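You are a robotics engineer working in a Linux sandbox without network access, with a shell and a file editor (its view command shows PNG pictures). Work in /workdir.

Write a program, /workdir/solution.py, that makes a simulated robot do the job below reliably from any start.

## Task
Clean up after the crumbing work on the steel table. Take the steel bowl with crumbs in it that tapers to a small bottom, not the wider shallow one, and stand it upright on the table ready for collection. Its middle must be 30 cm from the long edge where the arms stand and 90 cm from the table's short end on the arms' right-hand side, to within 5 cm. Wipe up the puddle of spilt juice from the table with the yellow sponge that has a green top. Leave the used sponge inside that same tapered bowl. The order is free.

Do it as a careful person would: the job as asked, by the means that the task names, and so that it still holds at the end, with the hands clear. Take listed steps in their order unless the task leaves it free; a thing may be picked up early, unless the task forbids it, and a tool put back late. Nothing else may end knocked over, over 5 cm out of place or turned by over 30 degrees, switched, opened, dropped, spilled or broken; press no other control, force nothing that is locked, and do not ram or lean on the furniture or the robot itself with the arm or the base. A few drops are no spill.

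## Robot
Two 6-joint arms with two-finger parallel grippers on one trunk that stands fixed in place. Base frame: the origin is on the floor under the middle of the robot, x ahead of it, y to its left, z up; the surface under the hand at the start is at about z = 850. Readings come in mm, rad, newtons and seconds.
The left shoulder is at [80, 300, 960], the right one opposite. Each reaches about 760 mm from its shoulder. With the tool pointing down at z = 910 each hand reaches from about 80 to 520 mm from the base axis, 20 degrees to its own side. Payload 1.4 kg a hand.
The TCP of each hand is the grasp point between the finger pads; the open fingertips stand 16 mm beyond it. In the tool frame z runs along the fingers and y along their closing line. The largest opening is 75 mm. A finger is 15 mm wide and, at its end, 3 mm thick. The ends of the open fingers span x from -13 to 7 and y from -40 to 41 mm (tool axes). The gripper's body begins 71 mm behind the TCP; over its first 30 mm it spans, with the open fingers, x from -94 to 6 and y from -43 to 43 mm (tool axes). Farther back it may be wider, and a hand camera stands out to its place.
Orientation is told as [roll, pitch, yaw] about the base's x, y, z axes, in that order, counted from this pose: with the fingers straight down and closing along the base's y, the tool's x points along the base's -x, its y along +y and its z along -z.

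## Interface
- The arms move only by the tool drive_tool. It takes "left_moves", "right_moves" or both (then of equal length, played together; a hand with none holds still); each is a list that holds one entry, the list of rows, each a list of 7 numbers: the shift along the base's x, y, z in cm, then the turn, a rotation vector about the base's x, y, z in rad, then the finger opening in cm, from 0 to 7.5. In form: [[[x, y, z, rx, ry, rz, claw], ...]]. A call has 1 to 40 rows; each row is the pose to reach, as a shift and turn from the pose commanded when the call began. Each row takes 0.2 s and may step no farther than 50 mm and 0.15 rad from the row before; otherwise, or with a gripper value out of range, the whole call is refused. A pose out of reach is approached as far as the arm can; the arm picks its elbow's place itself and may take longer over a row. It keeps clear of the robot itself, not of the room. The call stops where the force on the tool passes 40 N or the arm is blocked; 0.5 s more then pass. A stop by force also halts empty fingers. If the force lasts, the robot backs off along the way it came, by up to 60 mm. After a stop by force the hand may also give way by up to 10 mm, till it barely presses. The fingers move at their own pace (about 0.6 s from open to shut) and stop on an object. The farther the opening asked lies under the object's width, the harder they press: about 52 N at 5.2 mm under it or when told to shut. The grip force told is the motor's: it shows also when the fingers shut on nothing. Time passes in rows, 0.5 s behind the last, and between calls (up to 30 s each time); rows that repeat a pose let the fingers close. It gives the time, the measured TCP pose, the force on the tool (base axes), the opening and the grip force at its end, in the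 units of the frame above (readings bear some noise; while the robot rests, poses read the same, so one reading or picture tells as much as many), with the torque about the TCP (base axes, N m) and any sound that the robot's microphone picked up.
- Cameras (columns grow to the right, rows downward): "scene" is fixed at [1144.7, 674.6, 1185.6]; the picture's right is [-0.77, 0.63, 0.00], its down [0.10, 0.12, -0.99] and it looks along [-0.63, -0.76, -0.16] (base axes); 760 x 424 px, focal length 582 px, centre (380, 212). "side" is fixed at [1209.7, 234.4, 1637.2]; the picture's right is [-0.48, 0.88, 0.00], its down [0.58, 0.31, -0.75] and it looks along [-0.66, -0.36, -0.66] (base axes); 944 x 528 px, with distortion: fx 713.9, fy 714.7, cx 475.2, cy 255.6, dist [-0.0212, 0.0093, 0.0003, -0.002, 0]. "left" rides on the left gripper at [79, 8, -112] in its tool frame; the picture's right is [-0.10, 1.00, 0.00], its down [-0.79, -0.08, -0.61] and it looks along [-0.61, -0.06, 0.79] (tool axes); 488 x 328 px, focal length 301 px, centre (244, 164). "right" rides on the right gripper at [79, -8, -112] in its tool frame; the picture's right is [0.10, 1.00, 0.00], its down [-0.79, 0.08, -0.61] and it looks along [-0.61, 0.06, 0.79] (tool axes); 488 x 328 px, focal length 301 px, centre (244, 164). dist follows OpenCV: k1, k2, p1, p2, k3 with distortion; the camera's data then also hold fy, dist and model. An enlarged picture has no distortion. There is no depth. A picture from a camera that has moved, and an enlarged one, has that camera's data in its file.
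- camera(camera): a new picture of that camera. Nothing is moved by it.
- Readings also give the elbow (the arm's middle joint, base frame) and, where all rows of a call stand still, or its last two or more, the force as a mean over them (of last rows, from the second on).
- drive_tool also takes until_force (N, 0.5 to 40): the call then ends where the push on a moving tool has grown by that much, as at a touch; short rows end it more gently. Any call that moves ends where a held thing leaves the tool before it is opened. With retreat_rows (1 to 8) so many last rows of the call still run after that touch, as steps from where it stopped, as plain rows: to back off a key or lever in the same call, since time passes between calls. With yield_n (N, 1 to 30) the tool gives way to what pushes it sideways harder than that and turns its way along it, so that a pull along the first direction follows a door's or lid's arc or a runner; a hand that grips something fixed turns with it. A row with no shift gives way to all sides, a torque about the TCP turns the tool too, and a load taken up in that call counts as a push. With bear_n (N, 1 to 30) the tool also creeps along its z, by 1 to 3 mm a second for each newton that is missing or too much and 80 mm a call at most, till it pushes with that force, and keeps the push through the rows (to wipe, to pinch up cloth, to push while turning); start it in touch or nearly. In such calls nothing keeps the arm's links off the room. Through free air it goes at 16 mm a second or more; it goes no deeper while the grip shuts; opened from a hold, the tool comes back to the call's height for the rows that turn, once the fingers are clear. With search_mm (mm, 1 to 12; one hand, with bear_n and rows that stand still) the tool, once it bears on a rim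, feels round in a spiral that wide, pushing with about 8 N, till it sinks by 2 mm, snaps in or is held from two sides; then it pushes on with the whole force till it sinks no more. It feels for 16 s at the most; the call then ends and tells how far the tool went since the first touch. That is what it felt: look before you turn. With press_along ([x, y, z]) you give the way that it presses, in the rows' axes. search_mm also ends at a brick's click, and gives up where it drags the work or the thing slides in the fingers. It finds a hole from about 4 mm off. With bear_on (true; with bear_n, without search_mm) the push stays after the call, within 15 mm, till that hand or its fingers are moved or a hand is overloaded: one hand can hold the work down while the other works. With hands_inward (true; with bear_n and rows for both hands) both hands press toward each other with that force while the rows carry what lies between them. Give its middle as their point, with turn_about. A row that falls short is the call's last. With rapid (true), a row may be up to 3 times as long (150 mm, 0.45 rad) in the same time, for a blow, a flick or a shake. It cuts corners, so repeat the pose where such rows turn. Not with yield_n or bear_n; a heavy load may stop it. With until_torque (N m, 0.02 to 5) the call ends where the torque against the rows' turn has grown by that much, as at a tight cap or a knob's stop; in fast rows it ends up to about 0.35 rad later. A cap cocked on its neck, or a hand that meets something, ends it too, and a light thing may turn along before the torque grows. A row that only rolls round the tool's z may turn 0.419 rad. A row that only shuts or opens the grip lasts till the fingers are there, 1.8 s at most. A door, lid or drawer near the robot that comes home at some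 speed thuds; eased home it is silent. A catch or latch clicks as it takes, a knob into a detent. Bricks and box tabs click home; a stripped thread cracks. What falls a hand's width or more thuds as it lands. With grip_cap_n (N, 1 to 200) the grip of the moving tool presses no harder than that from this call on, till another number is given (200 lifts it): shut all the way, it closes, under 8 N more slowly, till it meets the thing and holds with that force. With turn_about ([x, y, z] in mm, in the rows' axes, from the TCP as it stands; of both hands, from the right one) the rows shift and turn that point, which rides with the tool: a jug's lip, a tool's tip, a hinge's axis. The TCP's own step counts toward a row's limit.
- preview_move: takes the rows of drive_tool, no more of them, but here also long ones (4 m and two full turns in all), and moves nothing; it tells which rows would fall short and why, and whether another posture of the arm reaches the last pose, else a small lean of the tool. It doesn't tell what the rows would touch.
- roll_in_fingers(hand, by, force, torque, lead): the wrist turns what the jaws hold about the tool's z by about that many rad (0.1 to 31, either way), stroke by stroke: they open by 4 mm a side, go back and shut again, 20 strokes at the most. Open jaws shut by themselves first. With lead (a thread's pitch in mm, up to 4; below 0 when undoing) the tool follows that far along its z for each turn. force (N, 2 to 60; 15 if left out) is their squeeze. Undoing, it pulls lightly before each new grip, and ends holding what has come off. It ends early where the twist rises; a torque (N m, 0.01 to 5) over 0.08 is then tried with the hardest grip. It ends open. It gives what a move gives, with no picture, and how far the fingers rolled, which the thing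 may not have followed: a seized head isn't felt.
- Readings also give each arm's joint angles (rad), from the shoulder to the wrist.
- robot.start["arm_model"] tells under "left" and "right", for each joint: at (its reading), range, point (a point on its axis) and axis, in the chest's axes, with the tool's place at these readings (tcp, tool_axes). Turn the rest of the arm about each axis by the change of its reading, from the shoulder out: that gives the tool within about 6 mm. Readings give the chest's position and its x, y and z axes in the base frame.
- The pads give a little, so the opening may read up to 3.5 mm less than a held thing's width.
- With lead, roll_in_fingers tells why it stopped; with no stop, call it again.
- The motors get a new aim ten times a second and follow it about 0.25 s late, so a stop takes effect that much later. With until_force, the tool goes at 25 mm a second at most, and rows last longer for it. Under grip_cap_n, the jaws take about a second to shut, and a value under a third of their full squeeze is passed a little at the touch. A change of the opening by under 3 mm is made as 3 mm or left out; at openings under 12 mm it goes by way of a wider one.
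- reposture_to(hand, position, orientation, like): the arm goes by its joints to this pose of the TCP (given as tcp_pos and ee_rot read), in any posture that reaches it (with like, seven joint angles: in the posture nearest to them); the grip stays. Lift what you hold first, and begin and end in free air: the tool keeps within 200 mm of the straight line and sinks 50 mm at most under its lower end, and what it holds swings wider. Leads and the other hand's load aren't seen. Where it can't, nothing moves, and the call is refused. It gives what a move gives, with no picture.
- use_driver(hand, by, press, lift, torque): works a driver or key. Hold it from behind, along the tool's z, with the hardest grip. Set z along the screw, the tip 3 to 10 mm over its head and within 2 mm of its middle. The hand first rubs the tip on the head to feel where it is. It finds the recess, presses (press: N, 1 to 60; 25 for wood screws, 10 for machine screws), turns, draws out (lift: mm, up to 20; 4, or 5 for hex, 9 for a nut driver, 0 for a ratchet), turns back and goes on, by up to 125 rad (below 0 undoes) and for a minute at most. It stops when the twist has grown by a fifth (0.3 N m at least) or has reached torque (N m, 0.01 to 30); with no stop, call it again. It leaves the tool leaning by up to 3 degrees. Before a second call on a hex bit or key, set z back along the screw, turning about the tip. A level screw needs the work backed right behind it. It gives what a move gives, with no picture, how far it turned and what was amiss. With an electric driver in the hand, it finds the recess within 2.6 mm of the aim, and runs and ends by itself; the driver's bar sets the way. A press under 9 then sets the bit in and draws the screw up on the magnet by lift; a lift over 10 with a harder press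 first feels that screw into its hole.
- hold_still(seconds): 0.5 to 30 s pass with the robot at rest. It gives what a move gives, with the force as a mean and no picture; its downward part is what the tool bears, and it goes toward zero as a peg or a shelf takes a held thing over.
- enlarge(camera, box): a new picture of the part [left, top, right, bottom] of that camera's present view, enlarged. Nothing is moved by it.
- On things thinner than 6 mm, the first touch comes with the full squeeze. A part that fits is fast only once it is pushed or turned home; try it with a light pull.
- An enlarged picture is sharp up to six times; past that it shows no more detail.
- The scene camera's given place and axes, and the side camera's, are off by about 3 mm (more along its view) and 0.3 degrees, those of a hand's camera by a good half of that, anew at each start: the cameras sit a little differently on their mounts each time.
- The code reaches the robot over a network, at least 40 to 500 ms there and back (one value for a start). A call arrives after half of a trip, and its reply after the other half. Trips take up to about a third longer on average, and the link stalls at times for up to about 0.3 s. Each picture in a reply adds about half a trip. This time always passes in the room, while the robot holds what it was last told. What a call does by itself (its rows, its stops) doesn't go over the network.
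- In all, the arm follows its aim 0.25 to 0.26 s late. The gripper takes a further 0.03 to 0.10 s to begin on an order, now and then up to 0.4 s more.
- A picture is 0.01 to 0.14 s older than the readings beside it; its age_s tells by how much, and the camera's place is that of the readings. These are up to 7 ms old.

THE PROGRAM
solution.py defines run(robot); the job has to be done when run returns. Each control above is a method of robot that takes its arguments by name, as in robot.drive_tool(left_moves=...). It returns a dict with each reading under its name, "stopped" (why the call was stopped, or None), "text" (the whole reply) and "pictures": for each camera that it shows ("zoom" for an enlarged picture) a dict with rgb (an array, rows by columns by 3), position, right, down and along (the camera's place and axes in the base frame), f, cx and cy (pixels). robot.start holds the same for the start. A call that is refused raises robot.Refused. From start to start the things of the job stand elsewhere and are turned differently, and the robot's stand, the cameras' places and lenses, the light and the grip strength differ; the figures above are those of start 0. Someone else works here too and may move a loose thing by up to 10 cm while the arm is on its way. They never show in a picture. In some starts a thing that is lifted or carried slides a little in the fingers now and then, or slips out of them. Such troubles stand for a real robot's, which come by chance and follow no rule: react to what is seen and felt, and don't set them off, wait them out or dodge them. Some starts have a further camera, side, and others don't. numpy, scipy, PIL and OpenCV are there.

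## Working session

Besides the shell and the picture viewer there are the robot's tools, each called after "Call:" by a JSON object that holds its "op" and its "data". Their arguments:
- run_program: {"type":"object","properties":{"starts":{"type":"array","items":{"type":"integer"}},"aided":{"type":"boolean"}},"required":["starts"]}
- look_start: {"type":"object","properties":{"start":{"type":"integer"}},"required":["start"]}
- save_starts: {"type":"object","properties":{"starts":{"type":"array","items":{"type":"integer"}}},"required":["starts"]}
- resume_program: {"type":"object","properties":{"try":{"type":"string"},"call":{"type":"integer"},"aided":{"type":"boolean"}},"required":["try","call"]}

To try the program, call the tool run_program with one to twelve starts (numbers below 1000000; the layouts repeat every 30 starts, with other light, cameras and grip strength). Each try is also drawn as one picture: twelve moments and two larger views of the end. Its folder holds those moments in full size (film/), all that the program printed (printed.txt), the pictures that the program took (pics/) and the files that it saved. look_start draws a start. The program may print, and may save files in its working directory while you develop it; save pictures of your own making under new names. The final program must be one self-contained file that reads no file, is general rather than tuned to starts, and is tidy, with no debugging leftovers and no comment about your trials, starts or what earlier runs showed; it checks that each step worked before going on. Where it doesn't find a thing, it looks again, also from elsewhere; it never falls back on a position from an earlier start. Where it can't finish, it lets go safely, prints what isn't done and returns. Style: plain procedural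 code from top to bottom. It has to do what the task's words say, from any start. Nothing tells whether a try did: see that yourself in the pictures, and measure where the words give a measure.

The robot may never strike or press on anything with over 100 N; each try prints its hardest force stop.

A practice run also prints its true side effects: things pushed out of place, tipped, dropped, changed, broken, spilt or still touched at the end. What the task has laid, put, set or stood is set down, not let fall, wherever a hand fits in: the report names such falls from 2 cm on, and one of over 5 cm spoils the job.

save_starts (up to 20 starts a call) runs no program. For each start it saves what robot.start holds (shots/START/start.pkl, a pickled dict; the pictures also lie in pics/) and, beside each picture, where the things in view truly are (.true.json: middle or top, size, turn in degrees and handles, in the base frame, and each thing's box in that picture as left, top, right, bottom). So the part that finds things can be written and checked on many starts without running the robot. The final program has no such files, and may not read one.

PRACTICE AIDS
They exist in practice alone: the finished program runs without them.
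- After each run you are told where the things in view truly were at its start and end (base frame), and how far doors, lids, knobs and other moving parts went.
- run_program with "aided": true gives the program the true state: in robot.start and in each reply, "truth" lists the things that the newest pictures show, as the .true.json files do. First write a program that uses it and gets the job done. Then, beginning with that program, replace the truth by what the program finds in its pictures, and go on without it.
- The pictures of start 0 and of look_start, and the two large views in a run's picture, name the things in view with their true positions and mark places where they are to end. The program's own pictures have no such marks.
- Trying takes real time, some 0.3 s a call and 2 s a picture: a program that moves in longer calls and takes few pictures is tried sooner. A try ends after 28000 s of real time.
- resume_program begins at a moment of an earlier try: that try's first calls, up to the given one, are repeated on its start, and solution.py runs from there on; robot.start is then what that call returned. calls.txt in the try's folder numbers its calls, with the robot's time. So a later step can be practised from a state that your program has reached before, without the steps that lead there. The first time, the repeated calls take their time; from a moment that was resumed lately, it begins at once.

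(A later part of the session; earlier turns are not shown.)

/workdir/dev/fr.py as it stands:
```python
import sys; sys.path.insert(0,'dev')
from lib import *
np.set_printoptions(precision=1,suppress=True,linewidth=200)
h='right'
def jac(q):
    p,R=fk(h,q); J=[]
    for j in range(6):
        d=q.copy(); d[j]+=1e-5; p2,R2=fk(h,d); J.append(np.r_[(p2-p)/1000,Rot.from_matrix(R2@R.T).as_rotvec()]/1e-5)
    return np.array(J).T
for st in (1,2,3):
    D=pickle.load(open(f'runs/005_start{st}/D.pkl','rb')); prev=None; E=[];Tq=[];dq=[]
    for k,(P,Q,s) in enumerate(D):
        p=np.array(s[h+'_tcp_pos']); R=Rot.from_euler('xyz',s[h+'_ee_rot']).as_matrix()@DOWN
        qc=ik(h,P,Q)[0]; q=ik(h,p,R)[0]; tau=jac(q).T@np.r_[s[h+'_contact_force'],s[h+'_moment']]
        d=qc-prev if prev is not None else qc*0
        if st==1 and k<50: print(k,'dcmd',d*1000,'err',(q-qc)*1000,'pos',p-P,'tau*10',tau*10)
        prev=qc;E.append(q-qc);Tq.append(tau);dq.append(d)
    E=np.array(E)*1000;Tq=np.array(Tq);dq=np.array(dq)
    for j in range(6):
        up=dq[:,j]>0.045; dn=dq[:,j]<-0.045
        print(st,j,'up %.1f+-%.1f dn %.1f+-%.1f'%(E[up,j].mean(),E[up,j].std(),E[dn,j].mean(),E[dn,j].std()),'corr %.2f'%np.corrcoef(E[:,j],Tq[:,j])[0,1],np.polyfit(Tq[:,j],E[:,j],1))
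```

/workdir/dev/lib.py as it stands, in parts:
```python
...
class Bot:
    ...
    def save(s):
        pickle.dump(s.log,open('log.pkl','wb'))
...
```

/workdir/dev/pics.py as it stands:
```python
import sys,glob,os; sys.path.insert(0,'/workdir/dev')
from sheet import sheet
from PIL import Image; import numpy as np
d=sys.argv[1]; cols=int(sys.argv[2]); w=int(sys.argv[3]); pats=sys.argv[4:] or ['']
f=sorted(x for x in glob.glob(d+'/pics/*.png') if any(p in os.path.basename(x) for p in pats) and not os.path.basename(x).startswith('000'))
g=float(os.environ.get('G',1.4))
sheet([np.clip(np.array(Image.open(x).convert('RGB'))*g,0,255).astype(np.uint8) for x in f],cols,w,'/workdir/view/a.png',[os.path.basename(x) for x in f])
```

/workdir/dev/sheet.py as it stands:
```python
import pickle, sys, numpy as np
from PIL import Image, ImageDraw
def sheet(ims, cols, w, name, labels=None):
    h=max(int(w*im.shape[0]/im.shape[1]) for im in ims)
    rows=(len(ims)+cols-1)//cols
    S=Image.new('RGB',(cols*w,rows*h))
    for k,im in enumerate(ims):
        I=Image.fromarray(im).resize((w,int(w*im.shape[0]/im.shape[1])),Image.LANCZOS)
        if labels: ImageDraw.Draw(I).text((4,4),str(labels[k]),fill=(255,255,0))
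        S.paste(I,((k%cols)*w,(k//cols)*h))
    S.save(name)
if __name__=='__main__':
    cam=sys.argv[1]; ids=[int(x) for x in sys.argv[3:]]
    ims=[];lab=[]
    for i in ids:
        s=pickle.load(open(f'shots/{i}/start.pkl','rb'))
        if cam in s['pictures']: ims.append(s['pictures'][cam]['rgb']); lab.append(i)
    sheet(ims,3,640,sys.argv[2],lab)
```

Call:
{"op": "run_program", "data": {"starts": [600,602,604,607,609,611,614,616,619,621,624,627]}}

```text
start 600: the program ran to its end; ended at 248 s after 146 calls; force stops 0; side effects: none; picture: runs/025_start600/film.png
truly, at the start (base frame, mm): tapered steel bowl middle [721.0, -169.0, 880.0], turned -132.0 degrees; steel table top [980.0, 100.0, 850.0], turned -90.0 degrees; sponge middle [431.0, 92.0, 866.0]; wiping rag middle [450.0, -670.0, 855.0], its own corners [[415.0, -742.0, 852.0], [386.0, -724.0, 851.0], [381.0, -699.0, 860.0], [459.0, -747.0, 851.0]], 30% lying open; large shallow steel bowl middle [691.0, -580.0, 875.0], turned -90.0 degrees
truly, at the end (base frame, mm): tapered steel bowl middle [682.0, 156.0, 880.0], turned -137.0 degrees; steel table top [980.0, 100.0, 850.0], turned -90.0 degrees; sponge middle [678.0, 157.0, 868.0]; wiping rag middle [450.0, -670.0, 855.0], its own corners [[415.0, -742.0, 852.0], [386.0, -724.0, 851.0], [381.0, -699.0, 860.0], [459.0, -747.0, 851.0]], 30% lying open
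Not done: leaving the sponge in the bowl

start 602: the program ran to its end; ended at 221 s after 126 calls; force stops 0; side effects: none; picture: runs/025_start602/film.png
truly, at the start (base frame, mm): tapered steel bowl middle [673.0, -166.0, 880.0], turned 79.0 degrees; steel table top [930.0, 100.0, 850.0], turned -90.0 degrees; sponge middle [425.0, 31.0, 866.0]; wiping rag middle [400.0, -670.0, 855.0], its own corners [[365.0, -742.0, 852.0], [336.0, -724.0, 851.0], [331.0, -699.0, 860.0], [409.0, -747.0, 851.0]], 30% lying open; large shallow steel bowl middle [641.0, -580.0, 875.0], turned -90.0 degrees
truly, at the end (base frame, mm): tapered steel bowl middle [633.0, 147.0, 880.0], turned 119.0 degrees; steel table top [930.0, 100.0, 850.0], turned -90.0 degrees; sponge middle [630.0, 149.0, 868.0]; wiping rag middle [400.0, -670.0, 855.0], its own corners [[365.0, -742.0, 852.0], [336.0, -724.0, 851.0], [331.0, -699.0, 860.0], [409.0, -747.0, 851.0]], 30% lying open; large shallow steel bowl middle [641.0, -580.0, 875.0], turned -90.0 degrees
The job is done.

start 604: the program ran to its end; ended at 239 s after 125 calls; force stops 0; side effects: none; picture: runs/025_start604/film.png
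truly, at the start (base frame, mm): tapered steel bowl middle [671.0, -230.0, 880.0], turned -90.0 degrees; sponge middle [434.0, 36.0, 866.0]; large shallow steel bowl middle [641.0, -630.0, 875.0], turned -90.0 degrees; wiping rag middle [400.0, -720.0, 855.0], its own corners [[365.0, -792.0, 852.0], [336.0, -774.0, 851.0], [331.0, -749.0, 860.0], [409.0, -797.0, 851.0]], 30% lying open
truly, at the end (base frame, mm): tapered steel bowl middle [632.0, 92.0, 880.0], turned -63.0 degrees; sponge middle [638.0, 90.0, 868.0]; wiping rag middle [400.0, -720.0, 855.0], its own corners [[365.0, -792.0, 852.0], [336.0, -774.0, 851.0], [331.0, -749.0, 860.0], [409.0, -797.0, 851.0]], 30% lying open; large shallow steel bowl middle [641.0, -630.0, 875.0], turned -90.0 degrees
The job is done.

start 607: the program ran to its end; ended at 175 s after 96 calls; force stops 0; side effects: none; picture: runs/025_start607/film.png
truly, at the start (base frame, mm): tapered steel bowl middle [629.0, -196.0, 880.0], turned -6.0 degrees; steel table top [880.0, 100.0, 850.0], turned -90.0 degrees; sponge middle [315.0, -92.0, 866.0]; large shallow steel bowl middle [591.0, -580.0, 875.0], turned -90.0 degrees; wiping rag middle [350.0, -670.0, 855.0], its own corners [[315.0, -742.0, 852.0], [286.0, -724.0, 851.0], [281.0, -699.0, 860.0], [359.0, -747.0, 851.0]], 30% lying open
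truly, at the end (base frame, mm): tapered steel bowl middle [594.0, 139.0, 880.0], turned 28.0 degrees; steel table top [880.0, 100.0, 850.0], turned -90.0 degrees; sponge middle [625.0, 162.0, 891.0]; wiping rag middle [350.0, -670.0, 855.0], its own corners [[315.0, -742.0, 852.0], [286.0, -724.0, 851.0], [281.0, -699.0, 860.0], [359.0, -747.0, 851.0]], 30% lying open; large shallow steel bowl middle [591.0, -580.0, 875.0], turned -90.0 degrees
The job is done.

start 609: the program ran to its end; ended at 216 s after 111 calls; force stops 0; side effects: none; picture: runs/025_start609/film.png
truly, at the start (base frame, mm): tapered steel bowl middle [678.0, -163.0, 880.0], turned 26.0 degrees; steel table top [930.0, 100.0, 850.0], turned -90.0 degrees; sponge middle [371.0, -30.0, 866.0]; wiping rag middle [400.0, -670.0, 855.0], its own corners [[365.0, -742.0, 852.0], [336.0, -724.0, 851.0], [331.0, -699.0, 860.0], [409.0, -747.0, 851.0]], 30% lying open; large shallow steel bowl middle [641.0, -580.0, 875.0], turned -90.0 degrees
truly, at the end (base frame, mm): tapered steel bowl middle [629.0, 149.0, 880.0], turned 51.0 degrees; steel table top [930.0, 100.0, 850.0], turned -90.0 degrees; sponge middle [627.0, 156.0, 868.0]; wiping rag middle [400.0, -670.0, 855.0], its own corners [[365.0, -742.0, 852.0], [336.0, -724.0, 851.0], [331.0, -699.0, 860.0], [409.0, -747.0, 851.0]], 30% lying open; large shallow steel bowl middle [641.0, -580.0, 875.0], turned -90.0 degrees
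The job is done.

start 611: the program ran to its end; ended at 240 s after 124 calls; force stops 0; side effects: none; picture: runs/025_start611/film.png
truly, at the start (base frame, mm): tapered steel bowl middle [659.0, -177.0, 880.0], turned 70.0 degrees; steel table top [930.0, 100.0, 850.0], turned -90.0 degrees; sponge middle [402.0, 57.0, 866.0]; wiping rag middle [400.0, -670.0, 855.0], its own corners [[365.0, -742.0, 852.0], [336.0, -724.0, 851.0], [331.0, -699.0, 860.0], [409.0, -747.0, 851.0]], 30% lying open; large shallow steel bowl middle [641.0, -580.0, 875.0], turned -90.0 degrees
truly, at the end (base frame, mm): tapered steel bowl middle [626.0, 148.0, 880.0], turned 98.0 degrees; steel table top [930.0, 100.0, 850.0], turned -90.0 degrees; sponge middle [629.0, 148.0, 868.0]; wiping rag middle [400.0, -670.0, 855.0], its own corners [[365.0, -742.0, 852.0], [336.0, -724.0, 851.0], [331.0, -699.0, 860.0], [409.0, -747.0, 851.0]], 30% lying open; large shallow steel bowl middle [641.0, -580.0, 875.0], turned -90.0 degrees
The job is done.

start 614: the program ran to its end; ended at 209 s after 115 calls; force stops 0; side effects: none; picture: runs/025_start614/film.png
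truly, at the start (base frame, mm): tapered steel bowl middle [662.0, -179.0, 880.0], turned -32.0 degrees; steel table top [930.0, 100.0, 850.0], turned -90.0 degrees; sponge middle [376.0, 68.0, 866.0]; wiping rag middle [400.0, -670.0, 855.0], its own corners [[365.0, -742.0, 852.0], [336.0, -724.0, 851.0], [331.0, -699.0, 860.0], [409.0, -747.0, 851.0]], 30% lying open; large shallow steel bowl middle [641.0, -580.0, 875.0], turned -90.0 degrees
truly, at the end (base frame, mm): tapered steel bowl middle [626.0, 150.0, 880.0], turned -1.0 degrees; steel table top [930.0, 100.0, 850.0], turned -90.0 degrees; sponge middle [625.0, 157.0, 868.0]; wiping rag middle [400.0, -670.0, 855.0], its own corners [[365.0, -742.0, 852.0], [336.0, -724.0, 851.0], [331.0, -699.0, 860.0], [409.0, -747.0, 851.0]], 30% lying open; large shallow steel bowl middle [641.0, -580.0, 875.0], turned -90.0 degrees
The job is done.

start 616: the program ran to its end; ended at 202 s after 110 calls; force stops 0; side effects: none; picture: runs/025_start616/film.png
truly, at the start (base frame, mm): tapered steel bowl middle [671.0, -180.0, 880.0], turned -90.0 degrees; sponge middle [457.0, 121.0, 866.0]; wiping rag middle [400.0, -670.0, 855.0], its own corners [[365.0, -742.0, 852.0], [336.0, -724.0, 851.0], [331.0, -699.0, 860.0], [409.0, -747.0, 851.0]], 30% lying open; large shallow steel bowl middle [641.0, -580.0, 875.0], turned -90.0 degrees
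truly, at the end (base frame, mm): tapered steel bowl middle [633.0, 134.0, 880.0], turned -69.0 degrees; steel table top [930.0, 100.0, 850.0], turned -90.0 degrees; sponge middle [641.0, 136.0, 869.0]; wiping rag middle [400.0, -670.0, 855.0], its own corners [[365.0, -742.0, 852.0], [336.0, -724.0, 851.0], [331.0, -699.0, 860.0], [409.0, -747.0, 851.0]], 30% lying open; large shallow steel bowl middle [641.0, -580.0, 875.0], turned -90.0 degrees
The job is done.

start 619: the program ran to its end; ended at 194 s after 94 calls; force stops 0; side effects: none; picture: runs/025_start619/film.png
truly, at the start (base frame, mm): tapered steel bowl middle [651.0, -230.0, 880.0], turned -30.0 degrees; steel table top [930.0, 50.0, 850.0], turned -90.0 degrees; sponge middle [404.0, -160.0, 866.0]; large shallow steel bowl middle [641.0, -630.0, 875.0], turned -90.0 degrees; wiping rag middle [400.0, -720.0, 855.0], its own corners [[365.0, -792.0, 852.0], [336.0, -774.0, 851.0], [331.0, -749.0, 860.0], [409.0, -797.0, 851.0]], 30% lying open
truly, at the end (base frame, mm): tapered steel bowl middle [633.0, 77.0, 880.0], turned -8.0 degrees; steel table top [930.0, 50.0, 850.0], turned -90.0 degrees; sponge middle [641.0, 79.0, 869.0]; wiping rag middle [400.0, -720.0, 855.0], its own corners [[365.0, -792.0, 852.0], [336.0, -774.0, 851.0], [331.0, -749.0, 860.0], [409.0, -797.0, 851.0]], 30% lying open; large shallow steel bowl middle [641.0, -630.0, 875.0], turned -90.0 degrees
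The job is done.

start 621: the program ran to its end; ended at 197 s after 98 calls; force stops 0; side effects: none; picture: runs/025_start621/film.png
truly, at the start (base frame, mm): tapered steel bowl middle [686.0, -134.0, 880.0], turned 88.0 degrees; steel table top [930.0, 150.0, 850.0], turned -90.0 degrees; sponge middle [380.0, 10.0, 866.0]; wiping rag middle [400.0, -620.0, 855.0], its own corners [[365.0, -692.0, 852.0], [336.0, -674.0, 851.0], [331.0, -649.0, 860.0], [409.0, -697.0, 851.0]], 30% lying open; large shallow steel bowl middle [641.0, -530.0, 875.0], turned -90.0 degrees
truly, at the end (base frame, mm): tapered steel bowl middle [635.0, 188.0, 880.0], turned 111.0 degrees; steel table top [930.0, 150.0, 850.0], turned -90.0 degrees; sponge middle [630.0, 188.0, 868.0]; wiping rag middle [400.0, -620.0, 855.0], its own corners [[365.0, -692.0, 852.0], [336.0, -674.0, 851.0], [331.0, -649.0, 860.0], [409.0, -697.0, 851.0]], 30% lying open; large shallow steel bowl middle [641.0, -530.0, 875.0], turned -90.0 degrees
The job is done.

start 624: the program ran to its end; ended at 199 s after 98 calls; force stops 0; side effects: none; picture: runs/025_start624/film.png
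truly, at the start (base frame, mm): tapered steel bowl middle [683.0, -222.0, 880.0], turned -110.0 degrees; steel table top [930.0, 50.0, 850.0], turned -90.0 degrees; sponge middle [378.0, -88.0, 866.0]; large shallow steel bowl middle [641.0, -630.0, 875.0], turned -90.0 degrees; wiping rag middle [400.0, -720.0, 855.0], its own corners [[365.0, -792.0, 852.0], [336.0, -774.0, 851.0], [331.0, -749.0, 860.0], [409.0, -797.0, 851.0]], 30% lying open
truly, at the end (base frame, mm): tapered steel bowl middle [624.0, 99.0, 880.0], turned -85.0 degrees; steel table top [930.0, 50.0, 850.0], turned -90.0 degrees; sponge middle [627.0, 97.0, 868.0]; wiping rag middle [400.0, -720.0, 855.0], its own corners [[365.0, -792.0, 852.0], [336.0, -774.0, 851.0], [331.0, -749.0, 860.0], [409.0, -797.0, 851.0]], 30% lying open; large shallow steel bowl middle [641.0, -630.0, 875.0], turned -90.0 degrees
The job is done.

start 627: the program ran to its end; ended at 249 s after 137 calls; force stops 0; side effects: none; picture: runs/025_start627/film.png
truly, at the start (base frame, mm): tapered steel bowl middle [660.0, -116.0, 880.0], turned -96.0 degrees; steel table top [930.0, 150.0, 850.0], turned -90.0 degrees; sponge middle [432.0, 89.0, 866.0]; wiping rag middle [400.0, -620.0, 855.0], its own corners [[365.0, -692.0, 852.0], [336.0, -674.0, 851.0], [331.0, -649.0, 860.0], [409.0, -697.0, 851.0]], 30% lying open; large shallow steel bowl middle [641.0, -530.0, 875.0], turned -90.0 degrees
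truly, at the end (base frame, mm): tapered steel bowl middle [641.0, 183.0, 880.0], turned -127.0 degrees; steel table top [930.0, 150.0, 850.0], turned -90.0 degrees; sponge middle [648.0, 177.0, 869.0]; wiping rag middle [400.0, -620.0, 855.0], its own corners [[365.0, -692.0, 852.0], [336.0, -674.0, 851.0], [331.0, -649.0, 860.0], [409.0, -697.0, 851.0]], 30% lying open; large shallow steel bowl middle [641.0, -530.0, 875.0], turned -90.0 degrees
The job is done.
```

```bash
cd /workdir; ls runs/025_start600/pics | grep png | tail -32 | tr '\n' ' '; echo; ls runs/025_start607/pics | grep png | tail -12 | tr '\n' ' '; echo; ls runs/025_start607/film; sed -n 68,96p runs/025_start607/calls.txt | tr '\n' ';'; python - <<'E'
import glob
from PIL import Image, ImageEnhance, ImageDraw
for k,n,out in((600,16,'a'),(607,8,'b')):
    fs=sorted(glob.glob(f'/workdir/runs/025_start{k}/pics/*.png'))[-n:]
    o=Image.new('RGB',(1600,269*(n//4)))
    for i,f in enumerate(fs):
        im=Image.open(f).convert('RGB'); im=ImageEnhance.Brightness(im.resize((400,400*im.size[1]//im.size[0]),Image.LANCZOS)).enhance(1.3)
        ImageDraw.Draw(im).text((4,4),f.split('/')[-1],fill='yellow'); o.paste(im,((i%4)*400,(i//4)*269))
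    o.save(f'/workdir/view/{out}.png')
E
```

```text
064_right.png 066_right.png 069_zoom.png 082_zoom.png 084_zoom.png 090_right.png 093_right.png 094_zoom.png 096_right.png 097_zoom.png 114_left.png 115_zoom.png 117_left.png 118_zoom.png 125_left.png 126_zoom.png 129_left.png 130_zoom.png 144_left.png 145_zoom.png 148_zoom.png 149_scene.png 150_side.png 152_right.png 154_right.png 156_right.png 158_right.png 161_right.png 164_left.png 166_left.png 168_left.png 171_left.png 
068_right.png 071_zoom.png 081_zoom.png 083_zoom.png 089_right.png 092_right.png 093_zoom.png 095_right.png 096_zoom.png 114_right.png 115_zoom.png 117_zoom.png 
00_0s.png
01_9s.png
02_27s.png
03_33s.png
04_47s.png
05_60s.png
06_77s.png
07_89s.png
08_112s.png
09_130s.png
10_158s.png
11_175s.png
68 130.1 s drive_tool;69 131.6 s drive_tool;70 133.6 s drive_tool;71 136.8 s drive_tool;72 136.9 s camera;73 142.3 s drive_tool;74 142.4 s camera;75 142.6 s enlarge;76 144.7 s drive_tool;77 144.8 s camera;78 145.0 s enlarge;79 148.7 s drive_tool;80 150.3 s drive_tool;81 151.3 s drive_tool;82 152.6 s drive_tool;83 153.7 s drive_tool;84 154.7 s drive_tool;85 156.5 s drive_tool;86 158.4 s drive_tool;87 160.2 s drive_tool;88 162.1 s drive_tool;89 163.9 s drive_tool;90 165.7 s drive_tool;91 168.0 s drive_tool;92 169.0 s drive_tool;93 169.1 s camera;94 169.3 s enlarge;95 175.1 s drive_tool;96 175.2 s enlarge;
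```

View /workdir/view/a.png

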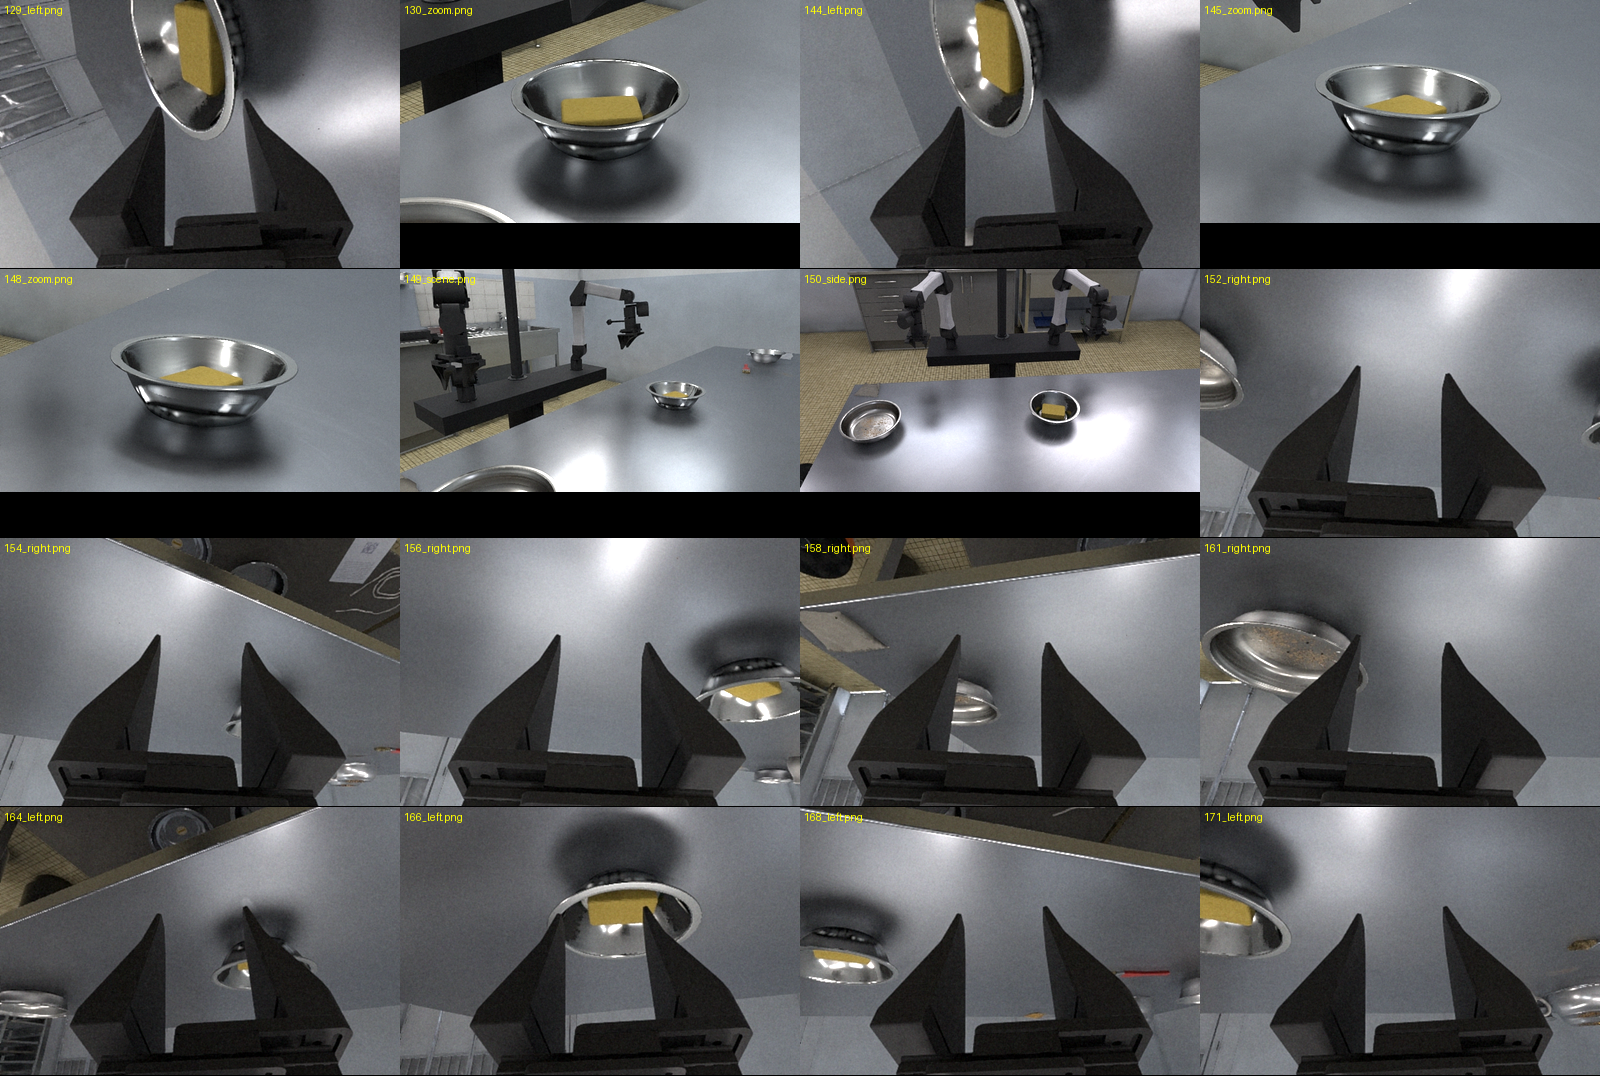

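View /workdir/view/b.png

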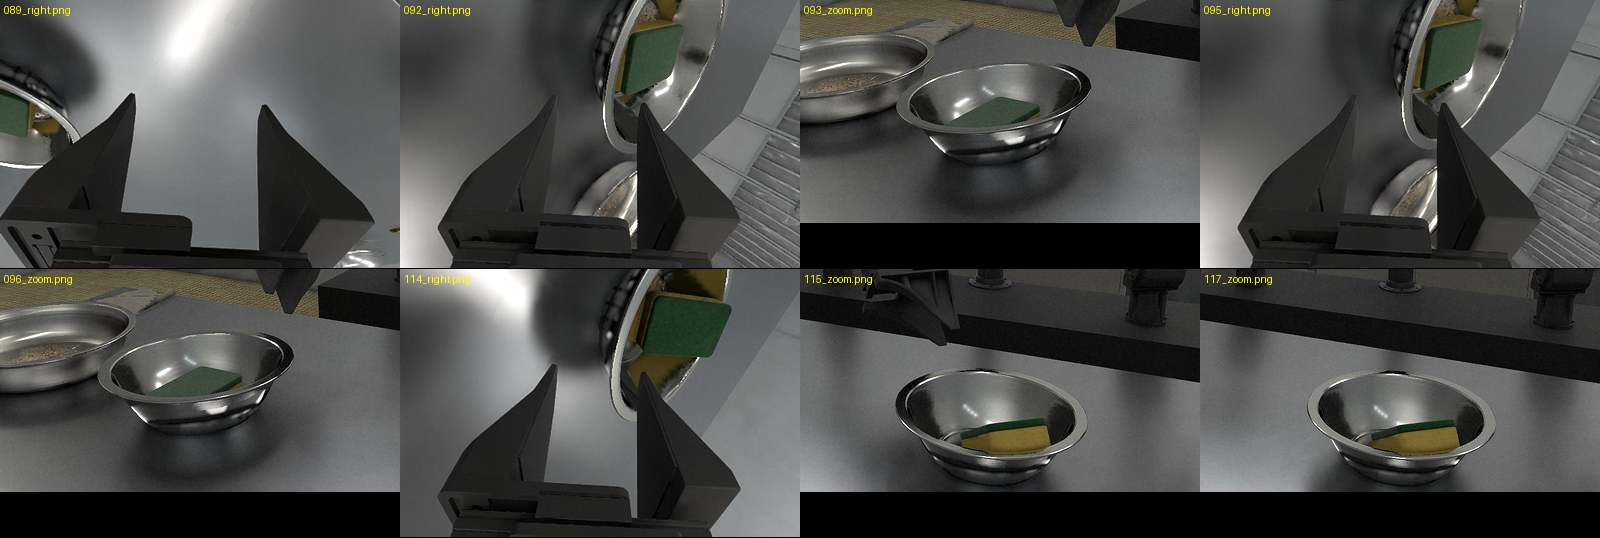

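```bash
cd /workdir; G=1.3 python dev/pics.py runs/025_start600 4 400 093 094 096 097 114 115 117 118 125 126 129 130; sed -n 70,112p runs/025_start600/calls.txt | tr '\n' ';'; ls runs/025_start600/film
```

```text
70 131.9 s drive_tool;71 133.3 s drive_tool;72 135.2 s drive_tool;73 138.0 s drive_tool;74 138.0 s camera;75 143.1 s drive_tool;76 143.1 s camera;77 143.2 s enlarge;78 145.2 s drive_tool;79 145.3 s camera;80 145.4 s enlarge;81 149.1 s drive_tool;82 150.7 s drive_tool;83 151.7 s drive_tool;84 152.6 s drive_tool;85 153.6 s drive_tool;86 154.5 s drive_tool;87 156.3 s drive_tool;88 160.6 s drive_tool;89 161.9 s drive_tool;90 164.3 s drive_tool;91 165.1 s reposture_to;92 170.2 s drive_tool;93 175.2 s drive_tool;94 175.2 s camera;95 175.3 s enlarge;96 177.1 s drive_tool;97 177.1 s camera;98 177.2 s enlarge;99 181.2 s drive_tool;100 182.8 s drive_tool;101 184.3 s drive_tool;102 186.9 s drive_tool;103 189.1 s drive_tool;104 189.1 s camera;105 189.2 s enlarge;106 191.7 s drive_tool;107 191.7 s camera;108 191.8 s enlarge;109 195.6 s drive_tool;110 197.2 s drive_tool;111 198.2 s drive_tool;112 199.3 s drive_tool;00_0s.png
01_15s.png
02_30s.png
03_41s.png
04_59s.png
05_80s.png
06_103s.png
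07_132s.png
08_161s.png
09_192s.png
10_219s.png
11_248s.png
```

View /workdir/view/a.png

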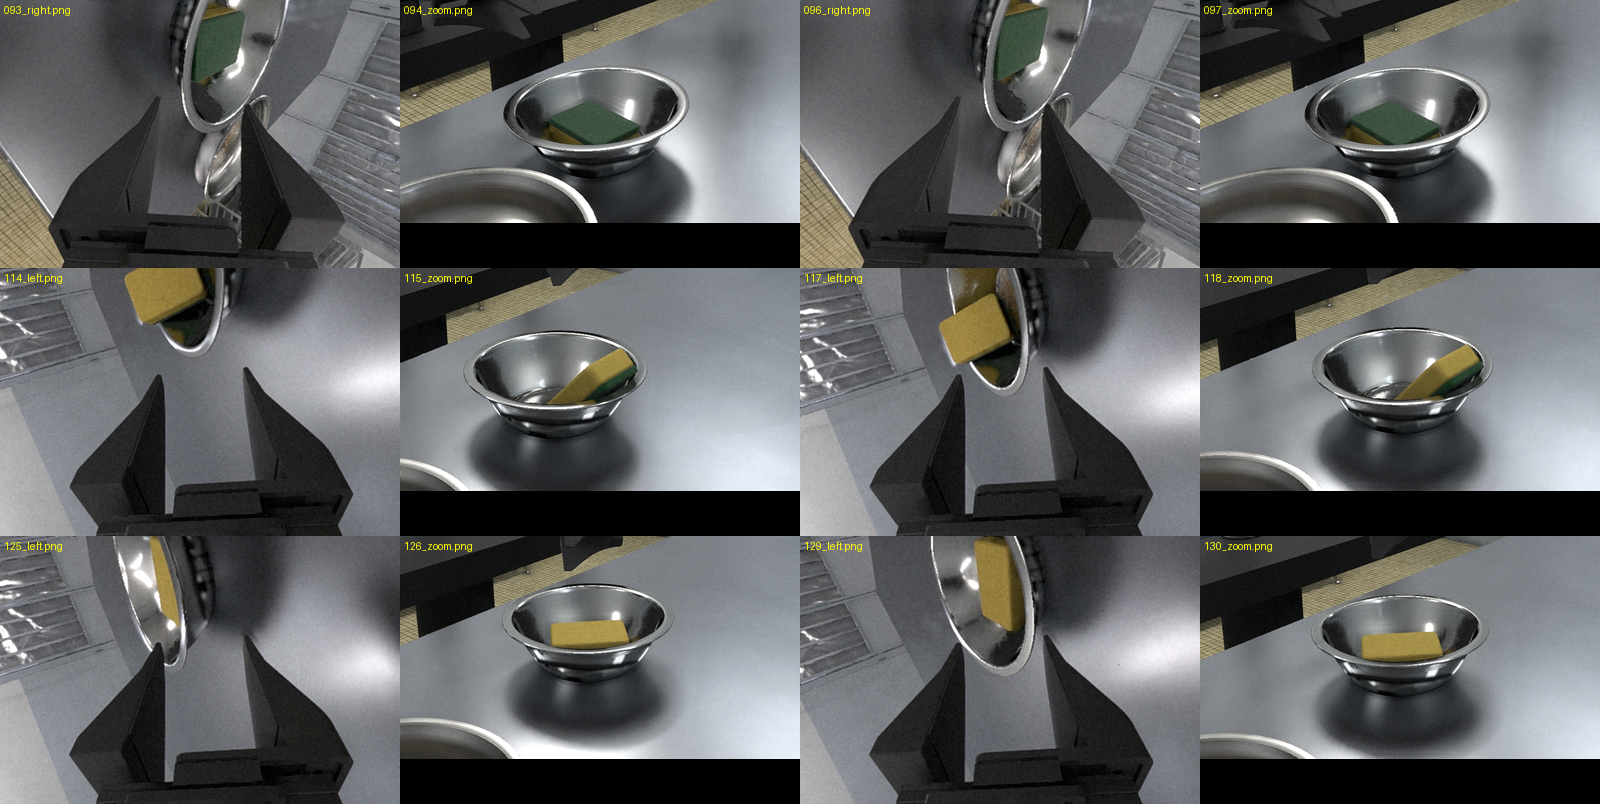

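View /workdir/runs/025_start600/film.png

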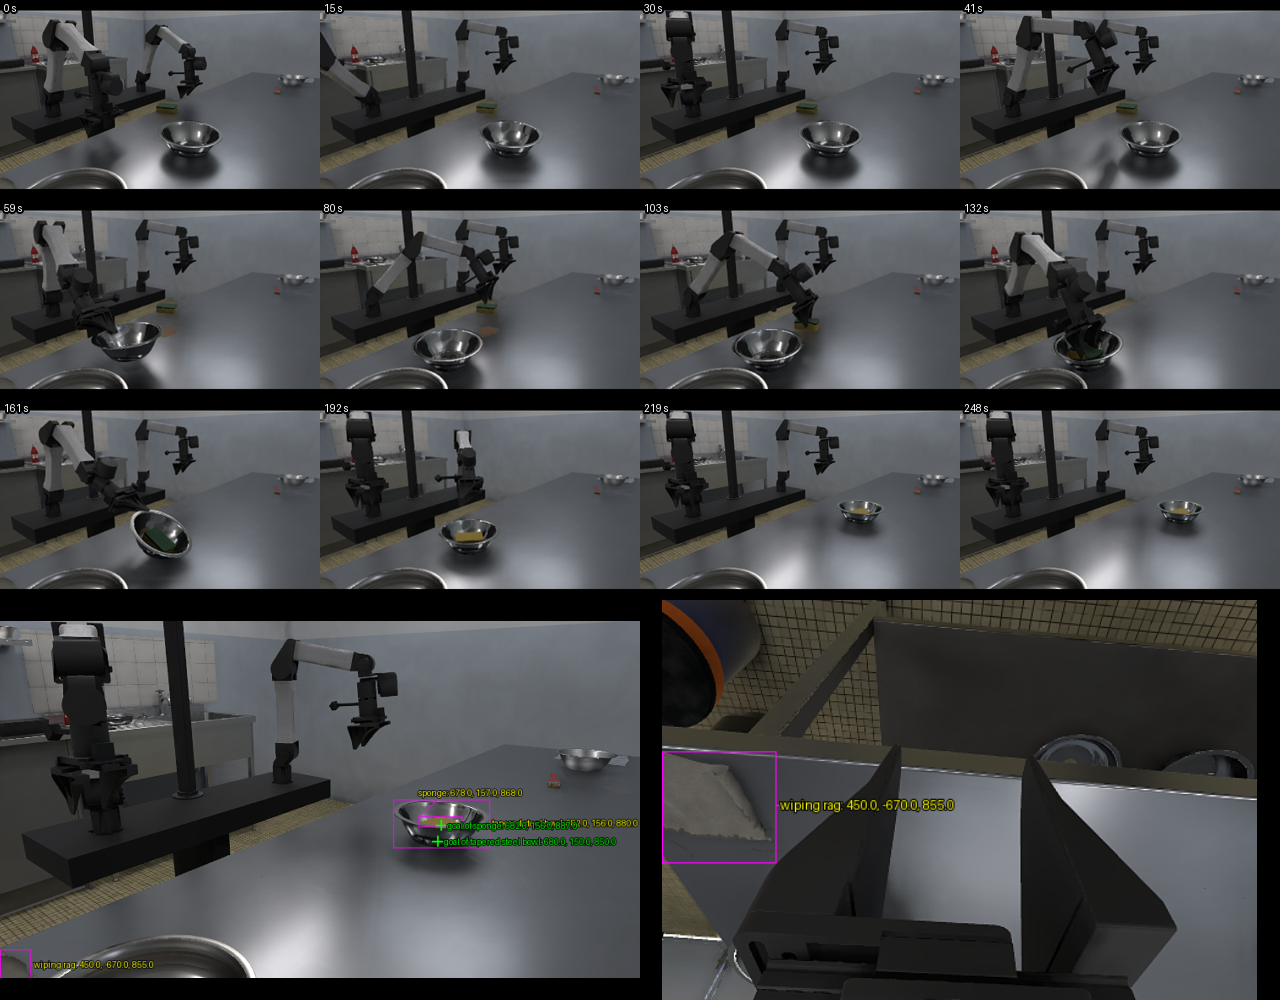

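```bash
cd /workdir; cp solution.py /tmp/solution_025.py; cat > dev/peek.py <<'E'
import numpy as np
def run(robot):
    s=robot.start
    print(s.get('text','')[:900])
    r=robot.camera(camera='scene')
    for t in r.get('truth') or []:
        if t['name'].startswith(('tapered','sponge')): print({k:v for k,v in t.items() if k!='box'})
E
cp dev/peek.py solution.py
```

```text
(no output)
```

Call:
{"op": "resume_program", "data": {"try": "025_start600", "call": 87, "aided": true}}

```text
start 600: the program ran to its end; ended at 156 s after 1 calls; force stops 0; side effects: bowl is still touched; picture: runs/026_start600/film.png
truly, at the start (base frame, mm): tapered steel bowl middle [721.0, -169.0, 880.0], turned -132.0 degrees; steel table top [980.0, 100.0, 850.0], turned -90.0 degrees; sponge middle [431.0, 92.0, 866.0]; wiping rag middle [450.0, -670.0, 855.0], its own corners [[415.0, -742.0, 852.0], [386.0, -724.0, 851.0], [381.0, -699.0, 860.0], [459.0, -747.0, 851.0]], 30% lying open; large shallow steel bowl middle [691.0, -580.0, 875.0], turned -90.0 degrees
truly, at the end (base frame, mm): tapered steel bowl middle [647.0, -259.0, 900.0], turned -152.0 degrees; steel table top [980.0, 100.0, 850.0], turned -90.0 degrees; sponge middle [651.0, -261.0, 886.0]; large shallow steel bowl middle [691.0, -580.0, 875.0], turned -90.0 degrees
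time: 156.3
left_tcp_pos: [279.0, 422.0, 995.5]
left_ee_rot: [0.009, 0.001, -0.002]
left_contact_force: [0.8, -0.3, -0.1]
left_moment: [0.02, -0.05, 0.01]
left_width: 74.9
left_gripper_force: 0.0
left_joint angles: [-0.429, 0.066, 0.0, 1.695, 1.379, 1.58, -0.431]
left_elbow: [93.9, 316.1, 1223.0]
right_tcp_pos: [566.3, -225.5, 944.4]
right_ee_rot: [0.904, 0.01, -1.419]
right_contact_force: [-4.8, -2.1, 0.1]
right_moment: [-0.05, 0.04, -0.06]
right_width: 5.8
right_gripper_force: 51.5
right_joint angles: [0.026, 0.319, 0.0, 1.976, -0.052, 1.466, 1.501]
right_elbow: [163.1, -297.2, 1211.0]
right joints allow a turn about the tool's z of: [0.524, -3.665]
chest position: [-0.0, -0.1, 960.0]
chest axes: [[1.0, 0.0, 0.0], [0.0, 1.0, 0.0], [0.0, 0.0, 1.0]]
{'name': 'tapered steel bowl', 'centre': [647.0, -259.0, 900.0], 'size': [208.0, 208.0, 61.0], 'yaw': -152.0, 'tilt': 21, 'foot_top_z': [831.0, 969.0]}
{'name': 'sponge', 'centre': [651.0, -261.0, 886.0], 'corners': [[699.0, -289.0, 887.0], [696.0, -229.0, 880.0], [603.0, -233.0, 885.0], [606.0, -293.0, 892.0]], 'top_z': 917.0}
```

Call:
{"op": "resume_program", "data": {"try": "025_start600", "call": 88, "aided": true}}

```text
start 600: the program ran to its end; ended at 161 s after 1 calls; force stops 0; side effects: bowl is still touched; picture: runs/027_start600/film.png
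truly, at the start (base frame, mm): tapered steel bowl middle [721.0, -169.0, 880.0], turned -132.0 degrees; steel table top [980.0, 100.0, 850.0], turned -90.0 degrees; sponge middle [431.0, 92.0, 866.0]; wiping rag middle [450.0, -670.0, 855.0], its own corners [[415.0, -742.0, 852.0], [386.0, -724.0, 851.0], [381.0, -699.0, 860.0], [459.0, -747.0, 851.0]], 30% lying open; large shallow steel bowl middle [691.0, -580.0, 875.0], turned -90.0 degrees
truly, at the end (base frame, mm): tapered steel bowl middle [656.0, -256.0, 904.0], turned -152.0 degrees; steel table top [980.0, 100.0, 850.0], turned -90.0 degrees; sponge middle [659.0, -257.0, 890.0]; large shallow steel bowl middle [691.0, -580.0, 875.0], turned -90.0 degrees
time: 160.6
left_tcp_pos: [279.0, 422.0, 995.6]
left_ee_rot: [0.009, 0.001, -0.004]
left_contact_force: [0.0, -0.7, -0.3]
left_moment: [0.01, -0.03, 0.01]
left_width: 74.9
left_gripper_force: 0.0
left_joint angles: [-0.429, 0.066, 0.0, 1.695, 1.379, 1.58, -0.431]
left_elbow: [93.9, 316.1, 1223.0]
right_tcp_pos: [582.1, -223.3, 959.1]
right_ee_rot: [1.026, -0.011, -1.412]
right_contact_force: [0.0, -0.6, -0.2]
right_moment: [0.01, -0.15, -0.05]
right_width: 2.5
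right_gripper_force: 51.5
right_joint angles: [0.03, 0.333, 0.0, 1.997, -0.213, 1.464, 1.494]
right_elbow: [166.1, -297.2, 1209.0]
right joints allow a turn about the tool's z of: [0.524, -3.665]
chest position: [-0.0, -0.1, 960.0]
chest axes: [[1.0, 0.0, 0.0], [0.0, 1.0, 0.0], [0.0, 0.0, 1.0]]
stops so far: 1
stopped in row 16 (right hand): the arm was blocked; the commanded pose is now the measured one
{'name': 'tapered steel bowl', 'centre': [656.0, -256.0, 904.0], 'size': [208.0, 208.0, 61.0], 'yaw': -152.0, 'tilt': 27, 'foot_top_z': [818.0, 990.0]}
{'name': 'sponge', 'centre': [659.0, -257.0, 890.0], 'corners': [[705.0, -228.0, 880.0], [613.0, -226.0, 896.0], [612.0, -286.0, 900.0], [704.0, -287.0, 884.0]], 'top_z': 925.0}
```

Call:
{"op": "resume_program", "data": {"try": "025_start607", "call": 88, "aided": true}}

```text
start 607: the program ran to its end; ended at 162 s after 1 calls; force stops 0; side effects: bowl is still touched; picture: runs/028_start607/film.png
truly, at the start (base frame, mm): tapered steel bowl middle [629.0, -196.0, 880.0], turned -6.0 degrees; steel table top [880.0, 100.0, 850.0], turned -90.0 degrees; sponge middle [315.0, -92.0, 866.0]; large shallow steel bowl middle [591.0, -580.0, 875.0], turned -90.0 degrees; wiping rag middle [350.0, -670.0, 855.0], its own corners [[315.0, -742.0, 852.0], [286.0, -724.0, 851.0], [281.0, -699.0, 860.0], [359.0, -747.0, 851.0]], 30% lying open
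truly, at the end (base frame, mm): tapered steel bowl middle [591.0, 136.0, 884.0], turned 28.0 degrees; steel table top [880.0, 100.0, 850.0], turned -90.0 degrees; sponge middle [622.0, 160.0, 894.0]
time: 162.1
left_tcp_pos: [279.0, 419.6, 994.6]
left_ee_rot: [-0.003, -0.002, 0.0]
left_contact_force: [0.6, 0.1, 0.2]
left_moment: [0.01, 0.02, 0.03]
left_width: 75.0
left_gripper_force: 0.1
left_joint angles: [-0.428, 0.063, 0.0, 1.702, 1.375, 1.567, -0.428]
left_elbow: [93.1, 315.1, 1223.0]
right_tcp_pos: [510.7, 90.8, 925.9]
right_ee_rot: [0.873, -0.014, -0.866]
right_contact_force: [-5.5, -4.9, -2.0]
right_moment: [-0.05, 0.1, -0.01]
right_width: 10.7
right_gripper_force: 59.9
right_joint angles: [0.627, 0.644, 0.0, 1.534, 0.093, 1.518, 1.51]
right_elbow: [204.9, -195.0, 1171.1]
right joints allow a turn about the tool's z of: [0.524, -3.665]
chest position: [-0.0, 0.1, 959.9]
chest axes: [[1.0, 0.0, -0.0001], [0.0, 1.0, 0.0], [0.0001, 0.0, 1.0]]
{'name': 'tapered steel bowl', 'centre': [591.0, 136.0, 884.0], 'size': [208.0, 208.0, 61.0], 'yaw': 28.0, 'tilt': 2, 'foot_top_z': [849.0, 919.0]}
{'name': 'sponge', 'centre': [622.0, 160.0, 894.0], 'corners': [[676.0, 162.0, 907.0], [641.0, 210.0, 907.0], [569.0, 158.0, 880.0], [604.0, 109.0, 880.0]], 'top_z': 932.0}
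```

Call:
{"op": "resume_program", "data": {"try": "025_start607", "call": 90, "aided": true}}

```text
start 607: the program ran to its end; ended at 166 s after 1 calls; force stops 0; side effects: none; picture: runs/029_start607/film.png
truly, at the start (base frame, mm): tapered steel bowl middle [629.0, -196.0, 880.0], turned -6.0 degrees; steel table top [880.0, 100.0, 850.0], turned -90.0 degrees; sponge middle [315.0, -92.0, 866.0]; large shallow steel bowl middle [591.0, -580.0, 875.0], turned -90.0 degrees; wiping rag middle [350.0, -670.0, 855.0], its own corners [[315.0, -742.0, 852.0], [286.0, -724.0, 851.0], [281.0, -699.0, 860.0], [359.0, -747.0, 851.0]], 30% lying open
truly, at the end (base frame, mm): tapered steel bowl middle [594.0, 139.0, 880.0], turned 28.0 degrees; steel table top [880.0, 100.0, 850.0], turned -90.0 degrees; sponge middle [625.0, 162.0, 891.0]
time: 165.7
left_tcp_pos: [279.0, 419.6, 994.6]
left_ee_rot: [-0.003, -0.002, 0.0]
left_contact_force: [0.6, 0.1, 0.2]
left_mean force: [0.31, 0.16, 0.18]
left_moment: [0.04, 0.04, 0.02]
left_width: 75.0
left_gripper_force: 0.0
left_joint angles: [-0.428, 0.063, 0.0, 1.702, 1.375, 1.567, -0.428]
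left_elbow: [92.9, 315.1, 1223.0]
right_tcp_pos: [514.0, 91.7, 919.3]
right_ee_rot: [0.896, -0.012, -0.866]
right_contact_force: [0.5, 0.5, 0.4]
right_mean force: [0.15, -0.03, 0.36]
right_moment: [0.0, 0.02, 0.0]
right_width: 49.6
right_gripper_force: 0.0
right_joint angles: [0.623, 0.658, 0.0, 1.553, 0.035, 1.515, 1.51]
right_elbow: [207.0, -193.9, 1169.0]
right joints allow a turn about the tool's z of: [0.524, -3.665]
chest position: [-0.0, 0.1, 959.9]
chest axes: [[1.0, 0.0, 0.0], [0.0, 1.0, 0.0], [0.0, 0.0, 1.0]]
{'name': 'tapered steel bowl', 'centre': [594.0, 139.0, 880.0], 'size': [208.0, 208.0, 61.0], 'yaw': 28.0, 'tilt': 0, 'foot_top_z': [850.0, 911.0]}
{'name': 'sponge', 'centre': [625.0, 162.0, 891.0], 'corners': [[679.0, 164.0, 906.0], [643.0, 212.0, 906.0], [572.0, 160.0, 876.0], [607.0, 112.0, 876.0]], 'top_z': 930.0}
```

```bash
cd /workdir; cat > dev/peek.py <<'E'
import numpy as np
def run(robot):
    s=robot.start
    print(' | '.join(l for l in s.get('text','').split('\n') if l.startswith(('time','right_tcp','right_ee','right_cont','right_wid','right_grip','stop'))))
    r=robot.camera(camera='scene')
    T={t['name'].split()[0]:t for t in r.get('truth') or []}
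    print('bowl',T['tapered']['centre'],'tilt',T['tapered'].get('tilt'),'sponge rel',np.subtract(T['sponge']['centre'],T['tapered']['centre']))
E
cp dev/peek.py solution.py; grep -n -i -E 'lift|height' dev/fr.py dev/exp1.py | head
```

```text
dev/exp1.py:31:        if holds_sponge_at(hand,sponge['middle'],yaw,WIPE_LEAN,sponge['height']):
```

Call:
{"op": "resume_program", "data": {"try": "025_start607", "call": 84, "aided": true}}

```text
start 607: the program ran to its end; ended at 155 s after 1 calls; force stops 0; side effects: bowl is still touched; picture: runs/030_start607/film.png
truly, at the start (base frame, mm): tapered steel bowl middle [629.0, -196.0, 880.0], turned -6.0 degrees; steel table top [880.0, 100.0, 850.0], turned -90.0 degrees; sponge middle [315.0, -92.0, 866.0]; large shallow steel bowl middle [591.0, -580.0, 875.0], turned -90.0 degrees; wiping rag middle [350.0, -670.0, 855.0], its own corners [[315.0, -742.0, 852.0], [286.0, -724.0, 851.0], [281.0, -699.0, 860.0], [359.0, -747.0, 851.0]], 30% lying open
truly, at the end (base frame, mm): tapered steel bowl middle [626.0, -306.0, 916.0], turned -12.0 degrees; steel table top [880.0, 100.0, 850.0], turned -90.0 degrees; sponge middle [665.0, -308.0, 929.0]; large shallow steel bowl middle [591.0, -580.0, 875.0], turned -90.0 degrees; wiping rag middle [350.0, -670.0, 855.0], its own corners [[315.0, -742.0, 852.0], [286.0, -724.0, 851.0], [281.0, -699.0, 860.0], [359.0, -747.0, 851.0]], 30% lying open
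time: 154.7 | right_tcp_pos: [529.6, -298.7, 949.3] | right_ee_rot: [0.948, -0.021, -1.573] | right_contact_force: [4.5, -0.8, -3.1] | right_width: 10.7 | right_gripper_force: 59.8
bowl [626.0, -306.0, 916.0] tilt 3 sponge rel [39. -2. 13.]
```

Call:
{"op": "resume_program", "data": {"try": "025_start607", "call": 86, "aided": true}}

```text
start 607: the program ran to its end; ended at 159 s after 1 calls; force stops 0; side effects: bowl is still touched; picture: runs/031_start607/film.png
truly, at the start (base frame, mm): tapered steel bowl middle [629.0, -196.0, 880.0], turned -6.0 degrees; steel table top [880.0, 100.0, 850.0], turned -90.0 degrees; sponge middle [315.0, -92.0, 866.0]; large shallow steel bowl middle [591.0, -580.0, 875.0], turned -90.0 degrees; wiping rag middle [350.0, -670.0, 855.0], its own corners [[315.0, -742.0, 852.0], [286.0, -724.0, 851.0], [281.0, -699.0, 860.0], [359.0, -747.0, 851.0]], 30% lying open
truly, at the end (base frame, mm): tapered steel bowl middle [600.0, -86.0, 884.0], turned 9.0 degrees; steel table top [880.0, 100.0, 850.0], turned -90.0 degrees; sponge middle [637.0, -74.0, 892.0]
time: 158.4 | right_tcp_pos: [510.2, -110.4, 925.4] | right_ee_rot: [0.866, -0.021, -1.187] | right_contact_force: [0.4, -0.9, -1.7] | right_width: 10.3 | right_gripper_force: 59.9
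bowl [600.0, -86.0, 884.0] tilt 3 sponge rel [37. 12.  8.]
```

Call:
{"op": "resume_program", "data": {"try": "025_start607", "call": 87, "aided": true}}

```text
start 607: the program ran to its end; ended at 160 s after 1 calls; force stops 0; side effects: bowl is still touched; picture: runs/032_start607/film.png
truly, at the start (base frame, mm): tapered steel bowl middle [629.0, -196.0, 880.0], turned -6.0 degrees; steel table top [880.0, 100.0, 850.0], turned -90.0 degrees; sponge middle [315.0, -92.0, 866.0]; large shallow steel bowl middle [591.0, -580.0, 875.0], turned -90.0 degrees; wiping rag middle [350.0, -670.0, 855.0], its own corners [[315.0, -742.0, 852.0], [286.0, -724.0, 851.0], [281.0, -699.0, 860.0], [359.0, -747.0, 851.0]], 30% lying open
truly, at the end (base frame, mm): tapered steel bowl middle [595.0, 27.0, 885.0], turned 18.0 degrees; steel table top [880.0, 100.0, 850.0], turned -90.0 degrees; sponge middle [630.0, 45.0, 893.0]
time: 160.2 | right_tcp_pos: [510.9, -11.0, 928.1] | right_ee_rot: [0.869, -0.014, -1.014] | right_contact_force: [-2.5, -2.2, -1.3] | right_width: 10.0 | right_gripper_force: 59.9
bowl [595.0, 27.0, 885.0] tilt 4 sponge rel [35. 18.  8.]
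```

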